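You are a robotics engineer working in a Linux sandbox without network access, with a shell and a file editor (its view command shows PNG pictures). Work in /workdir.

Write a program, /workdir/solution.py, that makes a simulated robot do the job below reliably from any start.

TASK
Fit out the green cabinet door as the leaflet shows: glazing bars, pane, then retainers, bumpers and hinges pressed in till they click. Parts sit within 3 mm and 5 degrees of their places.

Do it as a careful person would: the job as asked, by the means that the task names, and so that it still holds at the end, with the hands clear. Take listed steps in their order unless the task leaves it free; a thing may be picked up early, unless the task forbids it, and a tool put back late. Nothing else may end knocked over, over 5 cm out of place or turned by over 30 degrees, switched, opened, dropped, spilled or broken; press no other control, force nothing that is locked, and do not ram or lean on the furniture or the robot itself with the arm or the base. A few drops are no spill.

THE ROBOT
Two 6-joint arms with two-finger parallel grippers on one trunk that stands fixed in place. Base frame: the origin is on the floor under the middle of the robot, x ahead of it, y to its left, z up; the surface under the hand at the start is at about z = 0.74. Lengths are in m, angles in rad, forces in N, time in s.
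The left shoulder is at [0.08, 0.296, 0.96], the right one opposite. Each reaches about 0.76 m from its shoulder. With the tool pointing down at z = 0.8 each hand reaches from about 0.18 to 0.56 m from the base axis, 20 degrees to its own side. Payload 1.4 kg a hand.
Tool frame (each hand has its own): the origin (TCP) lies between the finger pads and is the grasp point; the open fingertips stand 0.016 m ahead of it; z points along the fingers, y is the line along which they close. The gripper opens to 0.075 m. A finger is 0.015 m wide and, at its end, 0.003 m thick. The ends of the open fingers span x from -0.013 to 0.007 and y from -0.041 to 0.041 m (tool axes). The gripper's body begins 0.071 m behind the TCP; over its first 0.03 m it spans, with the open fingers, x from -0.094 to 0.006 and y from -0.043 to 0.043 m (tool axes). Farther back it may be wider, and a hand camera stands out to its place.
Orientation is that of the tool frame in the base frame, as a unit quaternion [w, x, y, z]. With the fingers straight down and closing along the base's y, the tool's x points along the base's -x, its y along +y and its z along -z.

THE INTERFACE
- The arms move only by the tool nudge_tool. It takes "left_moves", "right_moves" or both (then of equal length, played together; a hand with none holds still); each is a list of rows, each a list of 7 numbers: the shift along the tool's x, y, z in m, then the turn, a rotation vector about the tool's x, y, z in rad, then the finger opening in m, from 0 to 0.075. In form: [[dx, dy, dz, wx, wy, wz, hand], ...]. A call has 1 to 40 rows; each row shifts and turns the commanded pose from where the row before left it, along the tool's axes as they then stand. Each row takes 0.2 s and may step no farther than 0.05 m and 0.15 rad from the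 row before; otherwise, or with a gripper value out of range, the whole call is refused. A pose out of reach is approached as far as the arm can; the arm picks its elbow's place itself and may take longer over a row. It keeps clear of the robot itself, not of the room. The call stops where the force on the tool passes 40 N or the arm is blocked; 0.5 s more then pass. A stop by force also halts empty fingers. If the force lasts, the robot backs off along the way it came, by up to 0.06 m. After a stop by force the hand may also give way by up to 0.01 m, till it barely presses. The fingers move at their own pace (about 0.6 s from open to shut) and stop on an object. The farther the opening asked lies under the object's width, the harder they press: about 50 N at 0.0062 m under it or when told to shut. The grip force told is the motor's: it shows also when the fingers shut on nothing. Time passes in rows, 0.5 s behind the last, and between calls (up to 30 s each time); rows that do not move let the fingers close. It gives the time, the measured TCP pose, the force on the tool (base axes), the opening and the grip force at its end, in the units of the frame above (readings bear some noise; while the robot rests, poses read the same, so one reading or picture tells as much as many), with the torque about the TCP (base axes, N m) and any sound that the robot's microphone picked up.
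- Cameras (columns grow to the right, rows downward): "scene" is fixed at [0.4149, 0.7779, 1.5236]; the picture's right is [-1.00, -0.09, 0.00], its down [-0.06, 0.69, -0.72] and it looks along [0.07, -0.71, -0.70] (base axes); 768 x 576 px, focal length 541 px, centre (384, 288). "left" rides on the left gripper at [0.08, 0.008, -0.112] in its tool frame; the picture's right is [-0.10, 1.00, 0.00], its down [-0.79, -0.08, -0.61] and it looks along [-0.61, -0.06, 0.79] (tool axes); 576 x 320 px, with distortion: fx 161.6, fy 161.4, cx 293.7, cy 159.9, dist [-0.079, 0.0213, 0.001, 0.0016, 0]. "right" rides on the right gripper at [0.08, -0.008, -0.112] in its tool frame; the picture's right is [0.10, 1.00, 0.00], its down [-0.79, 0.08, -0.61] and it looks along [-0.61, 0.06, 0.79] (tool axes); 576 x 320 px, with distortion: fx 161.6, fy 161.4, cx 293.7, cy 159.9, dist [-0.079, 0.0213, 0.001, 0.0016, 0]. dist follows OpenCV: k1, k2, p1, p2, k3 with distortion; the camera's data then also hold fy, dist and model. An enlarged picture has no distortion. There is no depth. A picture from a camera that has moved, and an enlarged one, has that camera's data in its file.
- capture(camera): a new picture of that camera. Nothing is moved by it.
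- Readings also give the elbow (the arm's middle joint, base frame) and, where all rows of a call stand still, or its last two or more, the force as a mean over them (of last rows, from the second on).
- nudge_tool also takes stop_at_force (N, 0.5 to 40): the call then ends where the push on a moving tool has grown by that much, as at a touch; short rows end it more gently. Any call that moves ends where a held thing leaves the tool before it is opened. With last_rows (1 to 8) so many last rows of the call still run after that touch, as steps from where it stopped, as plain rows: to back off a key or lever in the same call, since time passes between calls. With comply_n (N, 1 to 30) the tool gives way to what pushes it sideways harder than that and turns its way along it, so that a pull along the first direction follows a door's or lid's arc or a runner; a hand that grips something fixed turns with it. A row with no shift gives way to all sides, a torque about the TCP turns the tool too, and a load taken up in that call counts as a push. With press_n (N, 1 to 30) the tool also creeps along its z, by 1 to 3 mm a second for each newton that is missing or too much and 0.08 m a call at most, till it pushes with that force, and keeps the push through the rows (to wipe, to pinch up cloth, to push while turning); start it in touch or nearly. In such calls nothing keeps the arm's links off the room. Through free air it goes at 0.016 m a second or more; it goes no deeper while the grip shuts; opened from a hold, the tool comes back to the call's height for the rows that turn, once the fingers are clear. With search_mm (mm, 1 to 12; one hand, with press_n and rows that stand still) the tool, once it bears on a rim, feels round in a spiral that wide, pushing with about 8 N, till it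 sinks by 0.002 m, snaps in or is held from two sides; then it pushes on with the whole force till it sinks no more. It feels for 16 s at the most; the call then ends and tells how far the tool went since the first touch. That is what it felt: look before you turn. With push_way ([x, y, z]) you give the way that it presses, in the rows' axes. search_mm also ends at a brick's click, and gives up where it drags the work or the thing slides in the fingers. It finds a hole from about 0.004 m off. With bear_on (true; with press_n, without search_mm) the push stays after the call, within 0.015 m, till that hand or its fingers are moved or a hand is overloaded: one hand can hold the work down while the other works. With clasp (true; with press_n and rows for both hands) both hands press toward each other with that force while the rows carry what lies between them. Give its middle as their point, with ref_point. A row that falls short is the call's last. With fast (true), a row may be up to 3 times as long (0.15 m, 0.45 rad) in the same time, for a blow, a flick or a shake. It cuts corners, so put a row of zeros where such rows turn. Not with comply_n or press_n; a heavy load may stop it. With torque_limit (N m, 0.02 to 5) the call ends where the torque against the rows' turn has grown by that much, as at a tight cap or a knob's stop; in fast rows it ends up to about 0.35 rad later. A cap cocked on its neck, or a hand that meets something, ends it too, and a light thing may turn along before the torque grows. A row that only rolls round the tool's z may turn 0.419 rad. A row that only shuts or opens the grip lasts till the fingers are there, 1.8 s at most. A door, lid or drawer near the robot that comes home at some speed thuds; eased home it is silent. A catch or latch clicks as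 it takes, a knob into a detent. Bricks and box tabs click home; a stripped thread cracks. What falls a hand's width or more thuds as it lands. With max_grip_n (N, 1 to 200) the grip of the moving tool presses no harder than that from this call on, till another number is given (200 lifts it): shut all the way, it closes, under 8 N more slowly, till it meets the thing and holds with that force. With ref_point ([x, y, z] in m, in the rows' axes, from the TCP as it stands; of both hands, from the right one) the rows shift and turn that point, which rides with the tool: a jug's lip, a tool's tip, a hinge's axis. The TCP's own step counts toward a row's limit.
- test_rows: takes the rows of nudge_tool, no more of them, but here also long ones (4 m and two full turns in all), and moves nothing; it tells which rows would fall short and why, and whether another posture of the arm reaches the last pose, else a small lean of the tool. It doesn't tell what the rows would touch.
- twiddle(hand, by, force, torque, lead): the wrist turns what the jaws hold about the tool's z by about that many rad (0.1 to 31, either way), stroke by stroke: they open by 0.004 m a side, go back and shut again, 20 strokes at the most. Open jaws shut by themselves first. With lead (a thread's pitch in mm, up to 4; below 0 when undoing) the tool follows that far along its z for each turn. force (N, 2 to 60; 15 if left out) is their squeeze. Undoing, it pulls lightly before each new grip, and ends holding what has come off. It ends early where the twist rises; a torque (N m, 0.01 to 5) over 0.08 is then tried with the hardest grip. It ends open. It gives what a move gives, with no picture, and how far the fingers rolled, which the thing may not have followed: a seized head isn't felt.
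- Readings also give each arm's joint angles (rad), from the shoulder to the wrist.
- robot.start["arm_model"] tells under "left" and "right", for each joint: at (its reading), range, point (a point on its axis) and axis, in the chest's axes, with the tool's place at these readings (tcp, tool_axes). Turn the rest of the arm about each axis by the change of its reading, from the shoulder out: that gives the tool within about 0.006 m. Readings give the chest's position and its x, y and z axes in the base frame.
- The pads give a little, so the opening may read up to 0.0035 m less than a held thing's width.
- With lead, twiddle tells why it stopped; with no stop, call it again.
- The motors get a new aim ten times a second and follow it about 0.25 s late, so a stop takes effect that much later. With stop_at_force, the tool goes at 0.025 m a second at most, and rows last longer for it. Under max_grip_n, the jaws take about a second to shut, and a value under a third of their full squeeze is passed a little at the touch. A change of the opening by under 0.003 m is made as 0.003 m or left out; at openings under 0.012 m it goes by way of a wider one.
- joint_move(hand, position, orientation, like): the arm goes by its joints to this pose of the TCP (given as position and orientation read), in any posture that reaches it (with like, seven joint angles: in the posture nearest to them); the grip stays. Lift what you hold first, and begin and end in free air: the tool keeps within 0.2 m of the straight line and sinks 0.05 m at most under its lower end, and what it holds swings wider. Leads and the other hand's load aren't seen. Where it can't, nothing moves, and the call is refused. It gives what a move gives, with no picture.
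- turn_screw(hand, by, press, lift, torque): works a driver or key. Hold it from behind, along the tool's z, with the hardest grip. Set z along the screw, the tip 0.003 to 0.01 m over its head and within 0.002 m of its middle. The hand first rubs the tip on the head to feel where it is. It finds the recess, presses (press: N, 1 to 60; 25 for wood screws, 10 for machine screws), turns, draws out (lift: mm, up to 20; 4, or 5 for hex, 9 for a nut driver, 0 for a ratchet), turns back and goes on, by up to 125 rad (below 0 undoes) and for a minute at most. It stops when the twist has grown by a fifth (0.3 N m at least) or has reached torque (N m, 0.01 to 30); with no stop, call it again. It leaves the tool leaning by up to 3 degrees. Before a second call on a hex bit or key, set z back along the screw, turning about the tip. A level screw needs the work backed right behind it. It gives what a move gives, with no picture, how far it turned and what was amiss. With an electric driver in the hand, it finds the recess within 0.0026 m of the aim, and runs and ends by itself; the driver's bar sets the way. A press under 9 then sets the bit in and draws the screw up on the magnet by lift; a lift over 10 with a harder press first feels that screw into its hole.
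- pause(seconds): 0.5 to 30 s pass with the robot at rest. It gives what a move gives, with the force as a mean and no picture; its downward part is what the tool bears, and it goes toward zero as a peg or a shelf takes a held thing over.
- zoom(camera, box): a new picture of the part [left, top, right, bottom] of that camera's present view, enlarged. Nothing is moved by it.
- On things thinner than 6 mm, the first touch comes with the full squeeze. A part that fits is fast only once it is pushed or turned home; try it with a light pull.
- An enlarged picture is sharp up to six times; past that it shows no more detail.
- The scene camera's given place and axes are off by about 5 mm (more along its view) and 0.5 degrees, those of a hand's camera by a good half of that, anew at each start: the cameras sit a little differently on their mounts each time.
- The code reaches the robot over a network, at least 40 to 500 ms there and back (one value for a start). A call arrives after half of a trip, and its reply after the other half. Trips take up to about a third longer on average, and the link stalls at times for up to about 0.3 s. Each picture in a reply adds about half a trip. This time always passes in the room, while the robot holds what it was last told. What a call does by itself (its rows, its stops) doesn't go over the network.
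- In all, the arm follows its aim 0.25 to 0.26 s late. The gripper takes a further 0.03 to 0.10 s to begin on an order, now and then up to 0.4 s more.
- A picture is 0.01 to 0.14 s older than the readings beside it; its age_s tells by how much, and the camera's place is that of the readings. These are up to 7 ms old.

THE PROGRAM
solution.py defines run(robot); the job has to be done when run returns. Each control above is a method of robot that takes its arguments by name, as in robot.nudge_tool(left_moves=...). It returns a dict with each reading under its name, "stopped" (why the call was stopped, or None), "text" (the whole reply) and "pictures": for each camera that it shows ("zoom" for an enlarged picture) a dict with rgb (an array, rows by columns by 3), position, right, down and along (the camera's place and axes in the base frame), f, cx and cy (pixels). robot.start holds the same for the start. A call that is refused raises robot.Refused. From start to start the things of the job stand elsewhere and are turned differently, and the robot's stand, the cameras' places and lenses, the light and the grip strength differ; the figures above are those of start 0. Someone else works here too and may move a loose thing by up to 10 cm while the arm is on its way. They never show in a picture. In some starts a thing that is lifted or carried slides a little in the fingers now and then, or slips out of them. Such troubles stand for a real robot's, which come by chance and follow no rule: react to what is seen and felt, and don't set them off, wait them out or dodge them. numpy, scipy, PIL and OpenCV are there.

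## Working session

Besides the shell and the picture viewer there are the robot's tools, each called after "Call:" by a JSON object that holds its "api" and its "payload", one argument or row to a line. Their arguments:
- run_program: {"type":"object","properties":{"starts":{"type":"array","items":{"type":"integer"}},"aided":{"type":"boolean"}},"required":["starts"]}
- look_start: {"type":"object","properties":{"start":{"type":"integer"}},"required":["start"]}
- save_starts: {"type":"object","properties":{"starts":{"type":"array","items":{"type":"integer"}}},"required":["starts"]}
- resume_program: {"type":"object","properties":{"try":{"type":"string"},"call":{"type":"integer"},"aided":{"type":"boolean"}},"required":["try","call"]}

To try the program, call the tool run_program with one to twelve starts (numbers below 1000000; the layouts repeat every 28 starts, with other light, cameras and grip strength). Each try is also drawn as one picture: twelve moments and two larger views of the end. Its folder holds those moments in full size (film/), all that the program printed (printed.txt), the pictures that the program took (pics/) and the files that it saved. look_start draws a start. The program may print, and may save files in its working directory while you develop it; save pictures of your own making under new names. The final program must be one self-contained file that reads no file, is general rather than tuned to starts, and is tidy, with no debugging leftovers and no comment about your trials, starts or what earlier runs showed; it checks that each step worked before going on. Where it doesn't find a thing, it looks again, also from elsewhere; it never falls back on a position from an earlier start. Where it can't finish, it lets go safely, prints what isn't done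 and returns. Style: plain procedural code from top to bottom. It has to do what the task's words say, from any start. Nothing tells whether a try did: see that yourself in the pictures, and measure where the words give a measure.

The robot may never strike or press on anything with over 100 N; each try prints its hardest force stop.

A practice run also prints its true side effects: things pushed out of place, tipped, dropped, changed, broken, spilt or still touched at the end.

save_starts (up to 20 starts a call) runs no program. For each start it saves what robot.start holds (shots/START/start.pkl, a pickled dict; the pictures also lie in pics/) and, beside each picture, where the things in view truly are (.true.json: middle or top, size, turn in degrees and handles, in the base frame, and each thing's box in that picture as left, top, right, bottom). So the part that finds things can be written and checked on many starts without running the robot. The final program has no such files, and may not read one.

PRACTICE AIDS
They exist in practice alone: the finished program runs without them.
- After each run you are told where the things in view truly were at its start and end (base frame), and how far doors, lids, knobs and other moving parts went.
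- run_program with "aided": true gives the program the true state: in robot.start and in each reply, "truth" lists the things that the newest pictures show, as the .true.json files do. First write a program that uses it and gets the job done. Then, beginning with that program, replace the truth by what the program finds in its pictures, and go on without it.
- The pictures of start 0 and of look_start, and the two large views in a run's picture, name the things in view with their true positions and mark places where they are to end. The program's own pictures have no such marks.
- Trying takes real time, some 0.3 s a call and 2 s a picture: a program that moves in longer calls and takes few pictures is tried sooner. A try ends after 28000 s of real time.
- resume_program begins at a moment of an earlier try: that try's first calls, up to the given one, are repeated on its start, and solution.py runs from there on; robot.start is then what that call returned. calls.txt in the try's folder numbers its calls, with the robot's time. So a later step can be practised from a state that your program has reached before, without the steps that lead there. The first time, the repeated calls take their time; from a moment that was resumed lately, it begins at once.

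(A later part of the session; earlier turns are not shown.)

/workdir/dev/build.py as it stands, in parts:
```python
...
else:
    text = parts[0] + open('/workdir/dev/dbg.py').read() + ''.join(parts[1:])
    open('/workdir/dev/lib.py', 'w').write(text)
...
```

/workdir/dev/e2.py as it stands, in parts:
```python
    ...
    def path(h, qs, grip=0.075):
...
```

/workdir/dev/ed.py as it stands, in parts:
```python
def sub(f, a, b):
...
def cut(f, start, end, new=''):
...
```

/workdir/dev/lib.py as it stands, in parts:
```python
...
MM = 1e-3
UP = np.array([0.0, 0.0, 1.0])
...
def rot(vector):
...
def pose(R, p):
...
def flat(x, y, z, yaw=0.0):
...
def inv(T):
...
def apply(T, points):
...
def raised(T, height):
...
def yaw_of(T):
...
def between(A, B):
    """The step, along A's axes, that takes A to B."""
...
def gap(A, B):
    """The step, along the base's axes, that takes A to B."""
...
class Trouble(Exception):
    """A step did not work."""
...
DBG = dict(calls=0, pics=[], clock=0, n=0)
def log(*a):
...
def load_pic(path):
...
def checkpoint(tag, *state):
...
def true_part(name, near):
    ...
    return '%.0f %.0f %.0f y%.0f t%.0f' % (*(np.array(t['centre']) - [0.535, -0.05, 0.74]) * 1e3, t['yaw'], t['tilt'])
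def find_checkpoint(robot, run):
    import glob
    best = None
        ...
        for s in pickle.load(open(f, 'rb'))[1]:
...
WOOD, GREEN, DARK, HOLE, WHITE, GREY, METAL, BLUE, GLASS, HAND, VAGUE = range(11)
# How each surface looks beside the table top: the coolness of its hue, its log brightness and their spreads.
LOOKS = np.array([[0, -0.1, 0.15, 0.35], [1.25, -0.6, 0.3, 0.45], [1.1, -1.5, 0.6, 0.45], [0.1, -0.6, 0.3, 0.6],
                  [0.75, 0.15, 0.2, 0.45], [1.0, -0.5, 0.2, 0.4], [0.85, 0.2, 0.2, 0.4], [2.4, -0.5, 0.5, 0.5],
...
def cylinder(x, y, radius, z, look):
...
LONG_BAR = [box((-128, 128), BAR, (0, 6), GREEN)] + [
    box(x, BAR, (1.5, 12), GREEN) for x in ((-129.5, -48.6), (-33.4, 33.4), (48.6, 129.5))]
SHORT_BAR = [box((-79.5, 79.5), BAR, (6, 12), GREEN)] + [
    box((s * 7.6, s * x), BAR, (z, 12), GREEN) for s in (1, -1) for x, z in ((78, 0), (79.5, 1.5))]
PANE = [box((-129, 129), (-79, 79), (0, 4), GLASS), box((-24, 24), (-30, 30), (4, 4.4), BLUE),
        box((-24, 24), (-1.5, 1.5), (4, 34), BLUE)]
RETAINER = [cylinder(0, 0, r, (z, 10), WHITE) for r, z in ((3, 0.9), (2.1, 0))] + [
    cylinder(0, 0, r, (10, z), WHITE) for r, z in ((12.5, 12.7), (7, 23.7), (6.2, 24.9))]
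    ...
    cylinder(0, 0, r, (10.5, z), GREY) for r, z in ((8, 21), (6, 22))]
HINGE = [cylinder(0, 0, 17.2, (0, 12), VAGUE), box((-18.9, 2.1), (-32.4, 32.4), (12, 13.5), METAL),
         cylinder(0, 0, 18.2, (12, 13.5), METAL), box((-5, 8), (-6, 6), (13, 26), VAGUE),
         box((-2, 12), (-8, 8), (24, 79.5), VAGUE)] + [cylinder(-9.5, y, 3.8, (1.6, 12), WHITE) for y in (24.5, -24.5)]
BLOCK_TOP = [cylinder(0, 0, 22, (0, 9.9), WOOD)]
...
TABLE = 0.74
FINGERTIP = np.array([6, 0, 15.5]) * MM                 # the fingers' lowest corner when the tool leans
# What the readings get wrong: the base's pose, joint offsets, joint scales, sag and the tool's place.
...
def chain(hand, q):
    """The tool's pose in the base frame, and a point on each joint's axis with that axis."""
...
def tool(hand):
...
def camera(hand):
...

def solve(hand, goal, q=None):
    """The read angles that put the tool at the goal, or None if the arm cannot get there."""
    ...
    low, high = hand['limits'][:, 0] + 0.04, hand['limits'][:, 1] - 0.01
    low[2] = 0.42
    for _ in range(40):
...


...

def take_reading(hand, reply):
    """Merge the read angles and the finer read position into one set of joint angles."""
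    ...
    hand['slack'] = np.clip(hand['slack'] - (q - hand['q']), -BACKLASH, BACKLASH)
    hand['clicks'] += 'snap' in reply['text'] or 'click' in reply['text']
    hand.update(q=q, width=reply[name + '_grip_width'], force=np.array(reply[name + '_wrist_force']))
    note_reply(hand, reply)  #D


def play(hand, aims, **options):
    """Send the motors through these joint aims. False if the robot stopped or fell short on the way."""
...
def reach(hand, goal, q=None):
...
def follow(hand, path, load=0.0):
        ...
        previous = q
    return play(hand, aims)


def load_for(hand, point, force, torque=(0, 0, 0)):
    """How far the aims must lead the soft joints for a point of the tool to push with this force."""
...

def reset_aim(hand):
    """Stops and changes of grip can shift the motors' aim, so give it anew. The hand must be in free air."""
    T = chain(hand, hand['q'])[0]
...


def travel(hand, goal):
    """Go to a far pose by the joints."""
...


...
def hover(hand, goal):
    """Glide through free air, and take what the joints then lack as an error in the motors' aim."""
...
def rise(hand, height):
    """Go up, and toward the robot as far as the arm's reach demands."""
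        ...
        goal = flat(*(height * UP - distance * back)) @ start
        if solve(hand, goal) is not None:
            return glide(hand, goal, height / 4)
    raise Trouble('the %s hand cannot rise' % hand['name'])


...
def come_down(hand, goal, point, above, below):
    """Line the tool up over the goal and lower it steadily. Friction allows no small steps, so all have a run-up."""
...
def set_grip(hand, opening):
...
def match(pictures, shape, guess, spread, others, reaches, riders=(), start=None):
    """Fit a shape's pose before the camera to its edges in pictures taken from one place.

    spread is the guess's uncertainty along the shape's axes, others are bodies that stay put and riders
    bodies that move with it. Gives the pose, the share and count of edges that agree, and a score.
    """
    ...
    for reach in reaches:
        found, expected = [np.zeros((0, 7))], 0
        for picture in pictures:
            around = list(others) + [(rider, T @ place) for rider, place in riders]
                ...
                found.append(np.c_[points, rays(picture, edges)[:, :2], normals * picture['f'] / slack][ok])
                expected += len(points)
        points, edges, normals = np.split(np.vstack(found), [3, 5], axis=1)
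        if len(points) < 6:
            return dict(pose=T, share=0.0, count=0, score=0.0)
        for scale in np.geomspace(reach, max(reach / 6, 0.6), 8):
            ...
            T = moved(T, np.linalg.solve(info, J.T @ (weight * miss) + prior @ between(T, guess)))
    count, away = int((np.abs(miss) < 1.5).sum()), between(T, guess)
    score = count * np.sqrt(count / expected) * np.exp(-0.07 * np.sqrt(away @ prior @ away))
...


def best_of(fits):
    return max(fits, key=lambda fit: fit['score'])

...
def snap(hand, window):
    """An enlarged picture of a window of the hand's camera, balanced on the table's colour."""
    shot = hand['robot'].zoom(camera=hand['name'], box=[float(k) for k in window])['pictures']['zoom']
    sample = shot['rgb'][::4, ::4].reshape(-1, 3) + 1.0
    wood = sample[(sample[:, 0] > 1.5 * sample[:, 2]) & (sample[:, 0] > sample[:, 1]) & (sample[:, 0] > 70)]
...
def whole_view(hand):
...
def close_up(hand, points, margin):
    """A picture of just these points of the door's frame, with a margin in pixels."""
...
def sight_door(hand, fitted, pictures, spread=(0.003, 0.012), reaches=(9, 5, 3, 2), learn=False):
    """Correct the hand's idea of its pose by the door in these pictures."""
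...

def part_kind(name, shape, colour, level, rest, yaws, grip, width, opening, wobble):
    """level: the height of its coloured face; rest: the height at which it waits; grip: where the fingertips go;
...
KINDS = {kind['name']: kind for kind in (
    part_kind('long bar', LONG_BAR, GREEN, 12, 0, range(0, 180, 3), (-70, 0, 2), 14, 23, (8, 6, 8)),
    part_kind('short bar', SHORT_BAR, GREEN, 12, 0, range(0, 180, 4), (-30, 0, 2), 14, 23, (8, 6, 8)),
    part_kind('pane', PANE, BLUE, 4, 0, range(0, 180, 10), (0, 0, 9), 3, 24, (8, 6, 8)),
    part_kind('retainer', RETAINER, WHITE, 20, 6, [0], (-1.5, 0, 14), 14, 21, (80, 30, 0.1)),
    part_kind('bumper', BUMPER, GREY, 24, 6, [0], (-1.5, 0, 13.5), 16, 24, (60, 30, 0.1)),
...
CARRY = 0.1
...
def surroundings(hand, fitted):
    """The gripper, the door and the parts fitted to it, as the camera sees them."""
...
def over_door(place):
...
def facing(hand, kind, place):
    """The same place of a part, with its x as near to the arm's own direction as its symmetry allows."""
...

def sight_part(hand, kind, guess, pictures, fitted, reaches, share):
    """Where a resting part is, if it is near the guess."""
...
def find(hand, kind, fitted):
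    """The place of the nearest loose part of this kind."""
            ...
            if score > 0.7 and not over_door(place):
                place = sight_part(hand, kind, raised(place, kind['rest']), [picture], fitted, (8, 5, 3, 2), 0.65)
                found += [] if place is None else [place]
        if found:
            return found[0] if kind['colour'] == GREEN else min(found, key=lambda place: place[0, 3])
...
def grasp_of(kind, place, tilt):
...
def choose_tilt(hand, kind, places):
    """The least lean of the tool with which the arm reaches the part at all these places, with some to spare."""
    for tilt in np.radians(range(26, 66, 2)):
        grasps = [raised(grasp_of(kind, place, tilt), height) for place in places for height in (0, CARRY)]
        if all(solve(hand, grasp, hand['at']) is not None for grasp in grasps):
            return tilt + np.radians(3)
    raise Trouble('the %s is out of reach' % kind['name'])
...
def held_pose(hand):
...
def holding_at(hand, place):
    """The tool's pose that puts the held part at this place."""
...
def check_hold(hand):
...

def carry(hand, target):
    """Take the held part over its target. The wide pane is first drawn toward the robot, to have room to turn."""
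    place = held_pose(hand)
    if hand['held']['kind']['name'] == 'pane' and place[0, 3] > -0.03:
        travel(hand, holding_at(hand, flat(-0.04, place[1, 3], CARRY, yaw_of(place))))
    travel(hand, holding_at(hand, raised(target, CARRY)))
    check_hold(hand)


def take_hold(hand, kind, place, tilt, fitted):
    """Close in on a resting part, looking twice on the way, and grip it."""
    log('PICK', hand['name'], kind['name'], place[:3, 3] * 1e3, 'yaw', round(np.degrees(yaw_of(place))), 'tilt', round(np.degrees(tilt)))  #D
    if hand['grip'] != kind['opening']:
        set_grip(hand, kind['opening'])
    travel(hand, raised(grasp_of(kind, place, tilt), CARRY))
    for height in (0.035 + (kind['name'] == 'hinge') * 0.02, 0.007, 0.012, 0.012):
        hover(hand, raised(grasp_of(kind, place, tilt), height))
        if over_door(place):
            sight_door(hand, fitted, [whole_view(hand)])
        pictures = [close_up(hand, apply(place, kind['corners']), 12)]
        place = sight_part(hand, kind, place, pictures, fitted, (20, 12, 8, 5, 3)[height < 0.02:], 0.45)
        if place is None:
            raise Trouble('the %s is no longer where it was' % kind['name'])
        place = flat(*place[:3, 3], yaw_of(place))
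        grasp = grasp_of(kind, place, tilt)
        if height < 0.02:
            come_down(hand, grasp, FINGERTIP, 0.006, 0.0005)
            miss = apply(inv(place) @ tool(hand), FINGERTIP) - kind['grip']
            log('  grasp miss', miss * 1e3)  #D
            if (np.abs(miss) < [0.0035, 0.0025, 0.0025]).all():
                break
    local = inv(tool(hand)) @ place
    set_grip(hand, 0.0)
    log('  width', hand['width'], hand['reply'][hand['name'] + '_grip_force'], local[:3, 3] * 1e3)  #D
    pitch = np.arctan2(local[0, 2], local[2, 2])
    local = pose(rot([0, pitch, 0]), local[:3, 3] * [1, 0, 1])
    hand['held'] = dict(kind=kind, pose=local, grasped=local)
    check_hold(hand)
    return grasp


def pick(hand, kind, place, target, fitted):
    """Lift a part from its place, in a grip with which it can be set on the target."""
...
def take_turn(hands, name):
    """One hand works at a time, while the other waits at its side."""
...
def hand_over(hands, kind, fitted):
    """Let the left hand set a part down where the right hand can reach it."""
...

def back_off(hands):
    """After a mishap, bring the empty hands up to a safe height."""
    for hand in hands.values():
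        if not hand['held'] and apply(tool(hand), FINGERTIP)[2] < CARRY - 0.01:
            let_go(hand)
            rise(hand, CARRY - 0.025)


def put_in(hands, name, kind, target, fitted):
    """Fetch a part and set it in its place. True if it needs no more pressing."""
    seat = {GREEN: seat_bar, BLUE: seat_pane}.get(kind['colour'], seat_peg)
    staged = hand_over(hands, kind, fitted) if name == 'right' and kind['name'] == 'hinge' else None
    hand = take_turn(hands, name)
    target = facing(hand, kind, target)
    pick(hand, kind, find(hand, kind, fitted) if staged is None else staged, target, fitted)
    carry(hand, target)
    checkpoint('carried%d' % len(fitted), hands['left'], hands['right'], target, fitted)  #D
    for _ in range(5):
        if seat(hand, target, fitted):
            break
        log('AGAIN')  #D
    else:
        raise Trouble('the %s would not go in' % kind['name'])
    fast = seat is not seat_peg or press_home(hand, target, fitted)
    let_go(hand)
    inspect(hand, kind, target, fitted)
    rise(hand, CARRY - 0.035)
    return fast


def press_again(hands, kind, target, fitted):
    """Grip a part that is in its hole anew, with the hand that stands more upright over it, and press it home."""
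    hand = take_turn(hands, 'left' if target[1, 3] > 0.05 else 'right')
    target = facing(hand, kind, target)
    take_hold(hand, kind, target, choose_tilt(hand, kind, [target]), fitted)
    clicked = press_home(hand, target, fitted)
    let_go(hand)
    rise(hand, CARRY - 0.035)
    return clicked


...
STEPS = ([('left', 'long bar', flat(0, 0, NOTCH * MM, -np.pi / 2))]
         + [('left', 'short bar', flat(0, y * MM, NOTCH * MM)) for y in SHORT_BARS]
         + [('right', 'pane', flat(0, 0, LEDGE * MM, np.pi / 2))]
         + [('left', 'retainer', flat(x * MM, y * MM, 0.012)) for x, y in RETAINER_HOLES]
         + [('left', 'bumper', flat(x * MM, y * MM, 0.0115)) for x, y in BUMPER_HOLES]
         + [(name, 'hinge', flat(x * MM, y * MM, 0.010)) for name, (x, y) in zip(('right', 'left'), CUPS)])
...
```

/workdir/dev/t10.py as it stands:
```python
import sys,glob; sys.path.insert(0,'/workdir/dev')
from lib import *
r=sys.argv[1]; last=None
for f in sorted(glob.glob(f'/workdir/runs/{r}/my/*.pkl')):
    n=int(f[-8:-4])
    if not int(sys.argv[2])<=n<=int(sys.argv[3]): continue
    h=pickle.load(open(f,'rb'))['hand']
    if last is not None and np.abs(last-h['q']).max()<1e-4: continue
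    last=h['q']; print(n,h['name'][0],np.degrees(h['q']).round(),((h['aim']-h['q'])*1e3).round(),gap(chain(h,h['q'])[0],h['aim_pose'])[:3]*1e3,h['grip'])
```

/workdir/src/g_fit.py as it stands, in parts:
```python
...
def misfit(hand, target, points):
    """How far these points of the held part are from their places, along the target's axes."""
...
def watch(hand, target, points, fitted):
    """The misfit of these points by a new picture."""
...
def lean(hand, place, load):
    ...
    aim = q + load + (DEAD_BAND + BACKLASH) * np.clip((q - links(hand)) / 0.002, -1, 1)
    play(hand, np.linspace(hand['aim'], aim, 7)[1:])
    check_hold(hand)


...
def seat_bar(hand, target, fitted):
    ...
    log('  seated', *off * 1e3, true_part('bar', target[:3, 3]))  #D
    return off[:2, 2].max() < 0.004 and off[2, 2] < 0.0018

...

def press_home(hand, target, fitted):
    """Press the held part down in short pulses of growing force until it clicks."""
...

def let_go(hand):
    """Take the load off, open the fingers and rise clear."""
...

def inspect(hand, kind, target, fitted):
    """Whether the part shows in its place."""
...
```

```bash
cd /workdir && cat > /tmp/p.py <<'EOF'
import sys; sys.path.insert(0,'/workdir/dev')
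from ed import *
B,C,D,E,F,G,H=['/workdir/src/%s.py'%n for n in ('b_shapes','c_arm','d_see','e_look','f_pick','g_fit','h_run')]
sub(B,"[1.1, -1.5, 0.6, 0.45]","[0.9, -1.4, 0.6, 0.45]")
cut(B,"RETAINER = [","HINGE = [",'''RETAINER = [cylinder(0, 0, r, z, WHITE) for r, z in (
    (2.1, (0, 10)), (3, (0.9, 10)), (12.4, (10, 12.7)), (7, (10, 23.6)), (6.2, (10, 24.8)))]
BUMPER = [cylinder(0, 0, r, z, GREY) for r, z in ((2.4, (0.6, 11)), (3, (2, 11)), (8, (10.8, 20)), (7.3, (10.8, 21.2)))]
''')
sub(D,'''        found, expected = [np.zeros((0, 7))], 0
''','''        found, expected = [np.zeros((0, 7))], np.zeros((2, 2))
''')
sub(D,"expected += len(points)","expected += normals.T @ normals")
sub(D,"return dict(pose=T, share=0.0, count=0, score=0.0)","return dict(pose=T, share=0.0, weakest=0.0, count=0, score=0.0)")
cut(D,"    count, away = int(","def best_of",'''    agreeing, away = normals[np.abs(miss) < 1.5], between(T, guess)
    agreeing /= np.linalg.norm(agreeing, axis=1)[:, None]
    count, share = len(agreeing), len(agreeing) / np.trace(expected)
    weakest = np.linalg.eigvals(np.linalg.solve(expected + np.eye(2), agreeing.T @ agreeing)).real.min()
    score = count * np.sqrt(share) * np.exp(-0.07 * np.sqrt(away @ prior @ away))
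    return dict(pose=T, share=share, weakest=weakest, count=count, score=score)


''')
sub(D,'''bodies that move with it. Gives the pose, the share and count of edges that agree, and a score.''','''bodies that move with it. Gives the pose, the share of edges that agree (of all, and of those that
    run in the worst direction), their count and a score.''')
EOF
cat dev/ed.py; python3 /tmp/p.py && python3 dev/build.py lib && cat > dev/t15.py <<'EOF'
# how well 'weakest' tells a part that is where it was from one that has been moved
import sys,glob,re,collections; sys.path.insert(0,'/workdir/dev')
from lib import *
R=collections.defaultdict(list); rng=np.random.default_rng(0)
for s in range(1,6):
    d=f'/workdir/runs/021_start{s}/my/'; pick=None
    for l in open(f'/workdir/runs/021_start{s}/log.txt'):
        if 'PICK' in l: pick=0; part=' '.join(l.split('PICK')[1].split('[')[0].split()[1:]); yaw=np.radians(float(l.split('yaw')[1].split()[0]))
        if ' width' in l or 'TROUBLE' in l: pick=None
        if ' part ' in l and pick is not None:
            n=int(l.split('/')[0]); p,h=load_pic(d+f'{n:04d}.pkl'); pl=flat(*np.array(re.findall(r'\[([^\]]*)\]',l)[0].split(),float)*1e-3,yaw); kind=KINDS[part]
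            if over_door(pl): continue
            sp=[0.008,0.008,0.002,0.005,0.005,0.1 if len(kind['yaws'])>1 else 1e-4]; rid=[(BLOCK_TOP,np.eye(4))] if kind['rest'] else []
            f=match([p],kind['shape'],inv(camera(h))@pl,sp,surroundings(h,[]),(20,12,8,5,3),rid); good=f['pose']
            R[part,min(pick,1),'good'].append((f['share'],f['weakest']))
            if pick==0:
                for dx in (0.012,0.02,0.03,0.05,0.08,-0.012,-0.02,-0.03,-0.05,-0.08):
                    f=match([p],kind['shape'],good@flat(dx,rng.normal()*0.003,0,rng.normal()*0.05),sp,surroundings(h,[]),(20,12,8,5,3),rid)
                    if np.linalg.norm((f['pose']-good)[:3,3])>0.004 and f['count']>=10: R[part,0,'wrong'].append((f['share'],f['weakest']))
            pick+=1
for k,v in sorted(R.items()):
    v=np.sort(np.array(v),axis=0)*100
    print(k,len(v),'share',*(v[:4,0] if k[2]=='good' else v[-4:,0]).round(),'weakest',*(v[:4,1] if k[2]=='good' else v[-4:,1]).round())
EOF
python3 dev/t15.py
```

```text
def sub(f, a, b):
    f = '/workdir/' + f
    s = open(f).read(); assert s.count(a) == 1, (f, a, s.count(a)); open(f, 'w').write(s.replace(a, b))
def cut(f, start, end, new=''):
    f = '/workdir/' + f
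    s = open(f).read(); i = s.index(start); j = s.index(end, i + 1) if end else len(s); open(f, 'w').write(s[:i] + new + s[j:])Traceback (most recent call last):
  File "/tmp/p.py", line 4, in <module>
    sub(B,"[1.1, -1.5, 0.6, 0.45]","[0.9, -1.4, 0.6, 0.45]")
    ~~~^^^^^^^^^^^^^^^^^^^^^^^^^^^^^^^^^^^^^^^^^^^^^^^^^^^^^
  File "/workdir/dev/ed.py", line 3, in sub
    s = open(f).read(); assert s.count(a) == 1, (f, a, s.count(a)); open(f, 'w').write(s.replace(a, b))
        ~~~~^^^
FileNotFoundError: [Errno 2] No such file or directory: '/workdir//workdir/src/b_shapes.py'
python3.13: can't open file '/workdir/dev/t15.py': [Errno 2] No such file or directory
```

```bash
cd /workdir && echo "B,C,D,E,F,G,H=['src/%s.py'%n for n in ('b_shapes','c_arm','d_see','e_look','f_pick','g_fit','h_run')]" >> dev/ed.py && sed -i '/^B,C,D/d' /tmp/p.py && tail -2 dev/ed.py | cut -c1-60 && python3 /tmp/p.py && python3 dev/build.py lib; cat > dev/t15.py <<'EOF'
# how well 'weakest' tells a part that is where it was from one that has been moved
import sys,glob,re,collections; sys.path.insert(0,'/workdir/dev')
from lib import *
R=collections.defaultdict(list); rng=np.random.default_rng(0)
for s in range(1,6):
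    d=f'/workdir/runs/021_start{s}/my/'; pick=None
    for l in open(f'/workdir/runs/021_start{s}/log.txt'):
        if 'PICK' in l: pick=0; part=' '.join(l.split('PICK')[1].split('[')[0].split()[1:]); yaw=np.radians(float(l.split('yaw')[1].split()[0]))
        if ' width' in l or 'TROUBLE' in l: pick=None
        if ' part ' in l and pick is not None:
            n=int(l.split('/')[0]); p,h=load_pic(d+f'{n:04d}.pkl'); pl=flat(*np.array(re.findall(r'\[([^\]]*)\]',l)[0].split(),float)*1e-3,yaw); kind=KINDS[part]
            if over_door(pl): continue
            sp=[0.008,0.008,0.002,0.005,0.005,0.1 if len(kind['yaws'])>1 else 1e-4]; rid=[(BLOCK_TOP,np.eye(4))] if kind['rest'] else []
            f=match([p],kind['shape'],inv(camera(h))@pl,sp,surroundings(h,[]),(20,12,8,5,3),rid); good=f['pose']
            R[part,min(pick,1),'good'].append((f['share'],f['weakest']))
            if pick==0:
                for dx in (0.012,0.02,0.03,0.05,0.08,-0.012,-0.02,-0.03,-0.05,-0.08):
                    f=match([p],kind['shape'],good@flat(dx,rng.normal()*0.003,0,rng.normal()*0.05),sp,surroundings(h,[]),(20,12,8,5,3),rid)
                    if np.linalg.norm((f['pose']-good)[:3,3])>0.004 and f['count']>=10: R[part,0,'wrong'].append((f['share'],f['weakest']))
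            pick+=1
for k,v in sorted(R.items()):
    v=np.sort(np.array(v),axis=0)*100
    print(k,len(v),'share',*(v[:4,0] if k[2]=='good' else v[-4:,0]).round(),'weakest',*(v[:4,1] if k[2]=='good' else v[-4:,1]).round())
EOF
python3 dev/t15.py
```

```text
    s = open(f).read(); i = s.index(start); j = s.index(end,
B,C,D,E,F,G,H=['src/%s.py'%n for n in ('b_shapes','c_arm','d
1337 lines
('bumper', 0, 'good') 10 share 100.0 100.0 100.0 100.0 weakest 98.0 98.0 98.0 98.0
('bumper', 0, 'wrong') 6 share 13.0 14.0 100.0 100.0 weakest 11.0 12.0 95.0 95.0
('bumper', 1, 'good') 10 share 88.0 88.0 89.0 90.0 weakest 78.0 79.0 79.0 80.0
('hinge', 0, 'good') 8 share 90.0 91.0 95.0 97.0 weakest 84.0 86.0 93.0 93.0
('hinge', 0, 'wrong') 15 share 17.0 18.0 20.0 22.0 weakest 8.0 10.0 10.0 13.0
('hinge', 1, 'good') 12 share 78.0 87.0 92.0 94.0 weakest 66.0 79.0 90.0 91.0
('long bar', 0, 'good') 5 share 97.0 99.0 100.0 100.0 weakest 78.0 86.0 95.0 98.0
('long bar', 0, 'wrong') 29 share 87.0 87.0 87.0 88.0 weakest 42.0 43.0 44.0 46.0
('long bar', 1, 'good') 5 share 96.0 97.0 97.0 100.0 weakest 81.0 84.0 95.0 99.0
('pane', 0, 'good') 5 share 99.0 99.0 99.0 100.0 weakest 97.0 98.0 99.0 99.0
('pane', 0, 'wrong') 26 share 80.0 80.0 80.0 81.0 weakest 65.0 66.0 69.0 71.0
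('pane', 1, 'good') 7 share 99.0 99.0 99.0 100.0 weakest 98.0 98.0 98.0 99.0
('retainer', 0, 'good') 21 share 86.0 87.0 88.0 91.0 weakest 77.0 78.0 79.0 84.0
('retainer', 0, 'wrong') 81 share 21.0 23.0 100.0 100.0 weakest 17.0 19.0 93.0 97.0
('retainer', 1, 'good') 25 share 63.0 64.0 67.0 77.0 weakest 43.0 46.0 49.0 65.0
('short bar', 0, 'good') 10 share 92.0 99.0 99.0 99.0 weakest 79.0 90.0 93.0 96.0
('short bar', 0, 'wrong') 66 share 88.0 88.0 88.0 89.0 weakest 18.0 19.0 20.0 24.0
('short bar', 1, 'good') 11 share 95.0 96.0 97.0 98.0 weakest 66.0 81.0 83.0 83.0
```

```bash
cd /workdir && awk -F/ '$1>=469 && $1<=492' runs/021_start4/log.txt | cut -c1-130; python3 dev/t10.py 021_start4 470 489; grep -h "grasp miss" runs/021_start*/log.txt | sed 's/.*\[//;s/\]//' | python3 -c "
import sys,numpy as np
v=np.array([l.split() for l in sys.stdin],float); print(len(v),np.median(v,0),np.percentile(abs(v),[50,80,90],axis=0))"
```

```text
471/628s  part 1.0 38 [-55.1 473.4 5.8] [1.3 0.9 -0.2 -0. -0. 0. ]
471/628s PICK left retainer [-55.1 473.4 5.8] yaw 17 tilt 29
474/633s  part 1.0 139 [-57.1 472.4 5.1] [-2.2 -0.4 -0.6 3.2 0.3 -0. ]
476/635s  part 1.0 146 [-56.8 472.5 4.8] [0.3 -0. -0.3 2.9 0.7 0. ]
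478/638s  grasp miss [2.7 -0.1 2.5]
479/639s  hover [1.8 -7.5 -1.7 -10.5 3.9 2.2]
480/639s  part 0.98 129 [-55.8 473.1 5.9] [1.1 0.3 1. 1.1 1. 0. ]
485/646s  grasp miss [2.8 -0.1 2.8]
486/647s  hover [0.6 -0.8 -3. 11.7 0.3 1.8]
487/647s  part 1.0 148 [-56.6 473.2 6.8] [-0.7 0.3 0.9 3.8 0.4 -0. ]
488/650s  grasp miss [5.3 0.2 4.5]
489/651s  width 0.0 41.6 [18.5 -0.3 29.7]
489/651s TROUBLE the retainer is not in the fingers
471 l [ 0. 14. 86. 72. 90. -2.] [-11. -12.   6.   6.  -2.  -4.] [-3.2  3.2  2.4] 0.021
474 l [-16.  31. 108.  12.  89.  -2.] [ -1.  17.   8. -15.  -2.   8.] [-2.2 -1.1 -8.4] 0.021
476 l [-16.  35. 110.   7.  89.  -2.] [  8.  16.  12. -14.   9.   4.] [-3.6 -3.4 -8.6] 0.021
480 l [-16.  34. 110.   8.  89.  -2.] [  6. -18. -11.   7.  13.  -1.] [ 6.   1.2 10.3] 0.021
487 l [-16.  34. 110.   7.  89.  -2.] [ -3. -15. -13.  15.  -2.  -7.] [3.6 2.4 8.8] 0.021
81 [1.1 0.3 0.5] [[1.2 0.6 1. ]
 [2.5 1.1 1.9]
 [3.6 1.6 2.9]]
```

```bash
cd /workdir && cat > /tmp/p.py <<'EOF'
import sys; sys.path.insert(0,'/workdir/dev')
from ed import *
# ---- arm
sub(C,"FINGERTIP = np.array([6, 0, 15.5]) * MM ","BENT = 0.6                                                # rad of elbow to plan for: a straight arm trips the force stop\nFINGERTIP = np.array([6, 0, 15.5]) * MM ")
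sub(C,"def solve(hand, goal, q=None):","def solve(hand, goal, q=None, elbow=0.47):")
sub(C,"low[2] = 0.42","low[2] = elbow")
sub(C,"""    hand['clicks'] += 'snap' in reply['text'] or 'click' in reply['text']
""","""    listen(hand, reply)
""")
sub(C,"def take_reading(hand, reply):",'''def listen(hand, reply):
    hand['clicks'] += 'snap' in reply['text'] or 'click' in reply['text']


def take_reading(hand, reply):''')
sub(C,"""    return play(hand, aims)
""","""    if not play(hand, aims):
        raise Trouble('the %s arm was stopped' % hand['name'])
""")
cut(C,"def reset_aim","def travel",'''def reset_aim(hand, q):
    """Stops and changes of grip can shift the motors' aim, so give it anew, at angles where the arm stands freely."""
    T = chain(hand, q)[0]
    reply = hand['robot'].joint_move(hand=hand['name'], position=T[:3, 3].tolist(), like=np.insert(q, 2, 0).tolist(),
                                     orientation=np.roll(Rotation.from_matrix(T[:3, :3]).as_quat(), 1).tolist())
    take_reading(hand, reply)
    aim = hand['q'] if reply['stopped'] else q
    hand.update(aim=aim, aim_pose=chain(hand, aim)[0], adrift=bool(reply['stopped']))


''')
sub(C,"        reset_aim(hand)\n","        reset_aim(hand, hand['q'])\n")
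sub(C,"""        if solve(hand, goal) is not None:
            return glide""","""        if solve(hand, goal, elbow=BENT) is not None:
            return glide""")
sub(E,"""    shot = hand['robot'].zoom(camera=hand['name'], box=[float(k) for k in window])['pictures']['zoom']
""","""    reply = hand['robot'].zoom(camera=hand['name'], box=[float(k) for k in window])
    listen(hand, reply)
    shot = reply['pictures']['zoom']
""")
# ---- pick
cut(F,"def part_kind","CARRY =",'''def part_kind(name, shape, colour, level, rest, yaws, proof, grip, width, opening, wobble):
    """level: the height of its coloured face; rest: the height at which it waits; proof: the share of its edges that
    must show; grip: where the fingertips go; wobble: by how much it may roll, pitch and yaw as it is gripped."""
    return dict(name=name, shape=shape, colour=colour, level=level * MM, rest=rest * MM, yaws=np.radians(yaws),
                proof=proof, grip=np.array(grip) * MM, width=width * MM, opening=opening * MM,
                wobble=np.array(wobble) * 1e-3, corners=np.vstack([solid['corners'] for solid in shape]))


KINDS = {kind['name']: kind for kind in (
    part_kind('long bar', LONG_BAR, GREEN, 12, 0, range(0, 180, 3), 0.56, (-70, 0, 2), 14, 23, (8, 6, 8)),
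    part_kind('short bar', SHORT_BAR, GREEN, 12, 0, range(0, 180, 4), 0.45, (-30, 0, 2), 14, 23, (8, 6, 8)),
    part_kind('pane', PANE, BLUE, 4, 0, range(0, 180, 10), 0.8, (0, 0, 9), 3, 24, (8, 6, 8)),
    part_kind('retainer', RETAINER, WHITE, 20, 6, [0], 0.3, (-2.3, 0, 14), 14, 21, (80, 30, 0.1)),
    part_kind('bumper', BUMPER, GREY, 24, 6, [0], 0.3, (-2.3, 0, 13.5), 16, 24, (60, 30, 0.1)),
    part_kind('hinge', HINGE, METAL, 13.5, 0, range(0, 360, 12), 0.3, (4, 0, 45), 18, 30, (10, 10, 10)))}
''')
cut(F,"def sight_part","def find",'''def sight_part(hand, kind, guess, pictures, fitted, reaches):
    """The fit of a resting part near the guess, with its pose in the door's frame."""
    eye = camera(hand)
    spread = [0.008, 0.008, 0.002, 0.005, 0.005, 0.1 if len(kind['yaws']) > 1 else 1e-4]
    riders = [(BLOCK_TOP, np.eye(4))] if kind['rest'] and not over_door(guess) else []
    fit = match(pictures, kind['shape'], inv(eye) @ guess, spread, surroundings(hand, fitted), reaches, riders)
    log('  part', round(fit['share'], 2), fit['count'], (eye @ fit['pose'])[:3, 3] * 1e3, between(guess, eye @ fit['pose']) * 1e3, round(fit['weakest'], 2))  #D
    return dict(fit, pose=eye @ fit['pose'])


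''')
sub(F,'''                place = sight_part(hand, kind, raised(place, kind['rest']), [picture], fitted, (8, 5, 3, 2), 0.65)
                found += [] if place is None else [place]
''','''                fit = sight_part(hand, kind, raised(place, kind['rest']), [picture], fitted, (8, 5, 3, 2))
                if fit['share'] > 0.65 and fit['count'] >= 10:
                    found.append(fit['pose'])
''')
sub(F,'''    """The least lean of the tool with which the arm reaches the part at all these places, with some to spare."""
    for tilt in np.radians(range(26, 66, 2)):''','''    """The least lean of the tool with which the arm reaches the part at all these places."""
    for tilt in np.radians(range(29, 70)):''')
sub(F,'''        if all(solve(hand, grasp, hand['at']) is not None for grasp in grasps):
            return tilt + np.radians(3)''','''        if all(solve(hand, grasp, hand['at'], BENT) is not None for grasp in grasps):
            return tilt''')
EOF
python3 /tmp/p.py && python3 dev/build.py lib && cat > /tmp/a.py <<'EOF'
import sys,glob,re; sys.path.insert(0,'/workdir/dev')
from lib import *
for s in (1,2,3):
    l,r,f=pickle.load(open(f'runs/021_start{s}/ck_done4.pkl','rb'))[1]; H=dict(left=l,right=r); out=[]
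    for n,p,t in STEPS:
        h=H[n]; k=KINDS[p]; t=facing(h,k,t); tilt=choose_tilt(h,k,[t])
        out.append('%s %.0f (%.2f)'%(p[0],np.degrees(tilt),solve(h,grasp_of(k,t,tilt),h['at'])[2]))
    print(*out); print([m for m in re.findall(r'tilt (\d+)',open(f'runs/021_start{s}/log.txt').read())])
EOF
python3 /tmp/a.py
```

```text
1348 lines
l 29 (1.02) s 32 (0.86) s 29 (1.31) p 29 (0.92) r 47 (0.84) r 42 (0.86) r 29 (1.56) r 29 (1.53) b 35 (0.89) b 29 (2.10) h 36 (0.96) h 40 (0.94)
['29', '33', '29', '35', '49', '45', '29', '29', '37', '29', '29', '39', '45']
l 30 (0.88) s 36 (0.86) s 29 (1.21) p 31 (0.94) r 50 (0.82) r 46 (0.87) r 29 (1.48) r 29 (1.46) b 38 (0.90) b 29 (2.04) h 37 (0.98) h 44 (0.94)
['31', '37', '29', '31', '53', '47', '29', '29', '41', '29', '29', '29', '29', '29', '29', '29']
l 29 (0.91) s 35 (0.88) s 29 (1.24) p 31 (0.94) r 49 (0.82) r 44 (0.83) r 29 (1.50) r 29 (1.48) b 37 (0.90) b 29 (2.06) h 37 (0.98) h 43 (0.95)
['29', '37', '29', '33', '51', '47', '29', '29', '39', '29', '29', '39', '47']
```

```bash
cd /workdir && cat > /tmp/p.py <<'EOF'
import sys; sys.path.insert(0,'/workdir/dev')
from ed import *
sub(C,"BENT = 0.6  ","BENT = 0.66 ")
cut(F,"def carry","def pick",'''def carry(hand, target):
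    """Take the held part over a place. The wide pane goes by a spot nearer the robot, to have room to turn."""
    source = hand['held']['source']
    if hand['held']['kind']['name'] == 'pane' and source[0, 3] > -0.03:
        travel(hand, holding_at(hand, flat(-0.04, source[1, 3], CARRY, yaw_of(source))))
    travel(hand, holding_at(hand, raised(target, CARRY)))
    check_hold(hand)


def look_again(hand, kind, place, tilt, height, fitted):
    """Hover over a resting part and tell its place anew."""
    hover(hand, raised(grasp_of(kind, place, tilt), height))
    if over_door(place):
        sight_door(hand, fitted, [whole_view(hand)])
    pictures = [close_up(hand, apply(place, kind['corners']), 12)]
    fit = sight_part(hand, kind, place, pictures, fitted, (20, 12, 8, 5, 3)[height < 0.02:])
    if fit['weakest'] < kind['proof']:
        raise Trouble('the %s is no longer where it was' % kind['name'])
    return flat(*fit['pose'][:3, 3], yaw_of(fit['pose']))


def take_hold(hand, kind, place, tilt, fitted):
    """Close in on a resting part, looking twice on the way, and grip it."""
    log('PICK', hand['name'], kind['name'], place[:3, 3] * 1e3, 'yaw', round(np.degrees(yaw_of(place))), 'tilt', round(np.degrees(tilt)))  #D
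    if hand['grip'] != kind['opening']:
        set_grip(hand, kind['opening'])
    travel(hand, raised(grasp_of(kind, place, tilt), CARRY))
    place = look_again(hand, kind, place, tilt, 0.055 if kind['name'] == 'hinge' else 0.035, fitted)
    allowance = np.zeros(3)
    for height, leeway in ((0.007, 1), (0.012, 1), (0.012, 1.15), (0.012, 1.4)):
        place = look_again(hand, kind, place, tilt, height, fitted)
        come_down(hand, grasp_of(kind, place @ flat(*allowance), tilt), FINGERTIP, 0.006, 0.0005)
        miss = apply(inv(place) @ tool(hand), FINGERTIP) - kind['grip']
        log('  grasp miss', miss * 1e3)  #D
        if (np.abs(miss) < leeway * np.array([3.3, 2.5, 2.5]) * MM).all():
            break
        allowance = np.clip(allowance - 0.5 * miss, -0.003, 0.003)
    else:
        raise Trouble('the fingers would not settle round the %s' % kind['name'])
    grasp = tool(hand)
    local = inv(grasp) @ place
    set_grip(hand, 0.0)
    log('  width', hand['width'], hand['reply'][hand['name'] + '_grip_force'], local[:3, 3] * 1e3)  #D
    pitch = np.arctan2(local[0, 2], local[2, 2])
    local = pose(rot([0, pitch, 0]), local[:3, 3] * [1, 0, 1])
    hand['held'] = dict(kind=kind, pose=local, grasped=local, source=place)
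    check_hold(hand)
    return grasp_of(kind, place, tilt)


''')
sub(F,'''    grasp = tool(hand)
    local = inv(grasp) @ place
''','''    local = inv(tool(hand)) @ place
''')
sub(G,'''    play(hand, np.linspace(hand['aim'], aim, 7)[1:])
    check_hold(hand)
''','''    if not play(hand, np.linspace(hand['aim'], aim, 7)[1:]):
        raise Trouble('the %s arm was stopped' % hand['name'])
    check_hold(hand)
''')
cut(G,"def press_home","def let_go",'''def press_home(hand, target, fitted, clicks):
    """Press the held part down in short pulses of growing force until there is a new click."""
    off = watch(hand, target, np.zeros(3), fitted)
    point = apply(hand['held']['pose'], hand['held']['kind']['grip'][2] * UP)
    q, load = reach(hand, raised(tool(hand), -off[2])), load_for(hand, point, -UP)
    per_newton = gap(chain(hand, q)[0], chain(hand, q + load)[0])
    step = min(0.042 / np.linalg.norm(per_newton[:3]), 0.13 / np.linalg.norm(per_newton[3:]))
    for force in (16, 23, 30, 36):
        if hand['clicks'] > clicks:
            return
        ramp = np.linspace(1, force, int(force / step) + 2)
        if not play(hand, [q + load * f for f in np.r_[ramp, ramp[::-1]]]):
            reset_aim(hand, q)
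        log('  press', round(force), len(ramp), misfit(hand, target, np.zeros(3)) * 1e3, hand['width'], true_part(hand['held']['kind']['name'], target[:3, 3]))  #D
        check_hold(hand)


''')
cut(G,"def inspect",None,'''def put_back(hand):
    """Return the held part to where it was taken from."""
    source = hand['held']['source']
    rise(hand, max(CARRY - held_pose(hand)[2, 3], 0.01))
    carry(hand, source)
    hover(hand, holding_at(hand, raised(source, 0.02)))
    come_down(hand, holding_at(hand, source), FINGERTIP, 0.014, 0.002)
    let_go(hand)


def shows_in_place(hand, kind, target, fitted):
    pictures = [whole_view(hand), close_up(hand, apply(target, kind['corners']), 12)]
    sight_door(hand, fitted + [(kind['shape'], target)], pictures)
    spread = [0.001, 0.001, 0.0005, 0.003, 0.003, 0.01 if len(kind['yaws']) > 1 else 1e-4]
    fit = match(pictures[1:], kind['shape'], inv(camera(hand)) @ target, spread, surroundings(hand, fitted), (5, 3, 2))
    off = between(target, camera(hand) @ fit['pose'])
    log('INSPECT', kind['name'], round(fit['share'], 2), round(fit['weakest'], 2), fit['count'], off * 1e3, true_part(kind['name'], target[:3, 3]))  #D
    return fit['share'] > 0.45 and np.linalg.norm(off[:3]) < 0.003


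''')
cut(H,"def back_off","STEPS =",'''def back_off(hands):
    """After a mishap, empty the hands and bring them up to a safe height."""
    for hand in hands.values():
        if hand['held']:
            put_back(hand)
        elif hand['grip'] == 0:
            let_go(hand)
        height = apply(tool(hand), FINGERTIP)[2]
        if height < CARRY - 0.015:
            rise(hand, CARRY + 0.01 - height)


def put_in(hands, name, kind, target, fitted):
    """Fetch a part and set it in its place. True if it needs no more pressing."""
    seat = {GREEN: seat_bar, BLUE: seat_pane}.get(kind['colour'], seat_peg)
    staged = hand_over(hands, kind, fitted) if name == 'right' and kind['name'] == 'hinge' else None
    hand = take_turn(hands, name)
    target = facing(hand, kind, target)
    pick(hand, kind, find(hand, kind, fitted) if staged is None else staged, target, fitted)
    carry(hand, target)
    checkpoint('carried%d' % len(fitted), hands['left'], hands['right'], target, fitted)  #D
    clicks = hand['clicks']
    for _ in range(5):
        if seat(hand, target, fitted):
            break
        log('AGAIN')  #D
    else:
        raise Trouble('the %s would not go in' % kind['name'])
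    if seat is seat_peg:
        press_home(hand, target, fitted, clicks)
    let_go(hand)
    if not shows_in_place(hand, kind, target, fitted) and hand['clicks'] == clicks:
        raise Trouble('the %s does not show in its place' % kind['name'])
    rise(hand, CARRY - 0.035)
    return seat is not seat_peg or hand['clicks'] > clicks


def press_again(hands, kind, target, fitted):
    """Grip a part that is in its hole anew, with the hand that stands more upright over it, and press it home."""
    hand = take_turn(hands, 'left' if target[1, 3] > 0.05 else 'right')
    target, clicks = facing(hand, kind, target), hand['clicks']
    take_hold(hand, kind, target, choose_tilt(hand, kind, [target]), fitted)
    press_home(hand, target, fitted, clicks)
    let_go(hand)
    rise(hand, CARRY - 0.035)
    return hand['clicks'] > clicks


def fit_part(hands, name, kind, target, fitted):
    """Put a part in and make it fast, trying again after a mishap."""
    placed = False
    for _ in range(7):
        try:
            back_off(hands)
            fast = press_again(hands, kind, target, fitted) if placed else put_in(hands, name, kind, target, fitted)
            placed = True
            if fast:
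                log('DONE', kind['name'], true_part(kind['name'], target[:3, 3]))  #D
                fitted.append((kind['shape'], target))
                checkpoint('done%d' % len(fitted), hands['left'], hands['right'], fitted)  #D
                return
        except Trouble as trouble:
            log('TROUBLE', trouble, [(t['name'][-8:], t['centre'], t['yaw'], t['tilt']) for t in DBG.get('truth', []) if kind['name'].split()[-1] in t['name']])  #D
    raise Trouble('the %s could not be fitted' % kind['name'])


''')
EOF
python3 /tmp/p.py && sed -i 's/    return off\[:2, 2\].max() < 0.004 and off\[2, 2\] < 0.0018/    return off[:2, 2].max() < 0.004 and off[2, 2] < 0.0018/' src/g_fit.py && grep -h "seated" runs/021_start[1-5]/log.txt | cut -c1-120; python3 dev/build.py dev
```

```text
126/201s  seated [-0.3 -0.3 0. ] [-0.3 -0.7 0.5] [-0.3 -0.4 0.1] 0 1 12 y-90 t1
185/291s  seated [-0.4 0. 2. ] [-0.4 -0. 2.4] [-0.4 -0. 2.1] 0 -41 12 y-90 t1
216/333s  seated [-0.2 0.1 1.6] [-0.3 0.2 2.9] [-0.3 0.1 2. ] -1 -40 12 y-90 t1
257/388s  seated [-0.6 -0.1 0.7] [-0.6 -0.2 1.5] [-0.6 -0.1 0.9] -1 -40 11 y-90 t0
307/465s  seated [-1.1 -0.1 0.3] [-1.1 -0. -0.6] [-1.1 -0.1 -0. ] -1 42 11 y-90 t0
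93/152s  seated [-0.2 -0.6 -0.4] [-0.2 -0.1 -0.4] [-0.2 -0.5 -0.4] 0 1 11 y-90 t0
164/258s  seated [-0.5 -0.3 0.8] [-0.5 -0.3 0.5] [-0.5 -0.3 0.7] 0 -41 11 y-90 t1
220/339s  seated [-0.4 -0.3 0.8] [-0.4 -0.3 0.6] [-0.4 -0.3 0.7] -1 42 12 y-90 t1
105/180s  seated [0.4 -0.7 -1.3] [0.4 -1.2 0.3] [0.4 -0.8 -1. ] -1 1 11 y-90 t0
163/272s  seated [-0.5 0. 0.4] [-0.5 0.2 0.7] [-0.5 0.1 0.5] -1 -40 12 y-90 t1
227/373s  seated [-0.9 -0. 0.9] [-0.9 -0.2 -0.3] [-0.8 -0.1 0.6] -1 42 12 y-90 t1
100/136s  seated [-0.1 -0.6 -0.9] [-0.1 -0.2 1.9] [-0.2 -0.5 -0.3] -1 0 11 y-90 t0
232/289s  seated [-1.3 0.1 0.7] [-1.3 -0.1 0.9] [-1.3 0. 0.8] -1 -40 11 y-90 t1
291/361s  seated [-1.1 -0.1 0.4] [-1.1 -0.5 -1. ] [-1.1 -0.2 -0. ] -1 42 11 y-90 t0
100/175s  seated [-0.8 -0.4 -0.4] [-0.8 -0.7 0.6] [-0.8 -0.4 -0.2] -1 1 11 y-90 t0
157/270s  seated [-0.9 -0.3 0.5] [-0.9 -0. 1.2] [-0.9 -0.2 0.7] -1 -40 11 y-90 t0
210/355s  seated [-0.6 -0.1 0.5] [-0.6 -0.4 0.8] [-0.6 -0.2 0.6] -1 42 12 y-90 t1
1379 lines
```

```bash
cd /workdir && sed -i 's/off\[2, 2\] < 0.0018/off[2, 2] < 0.0026/' src/g_fit.py && python3 dev/build.py dev && cp solution.py dev/sol_026.py
```

```text
1379 lines
```

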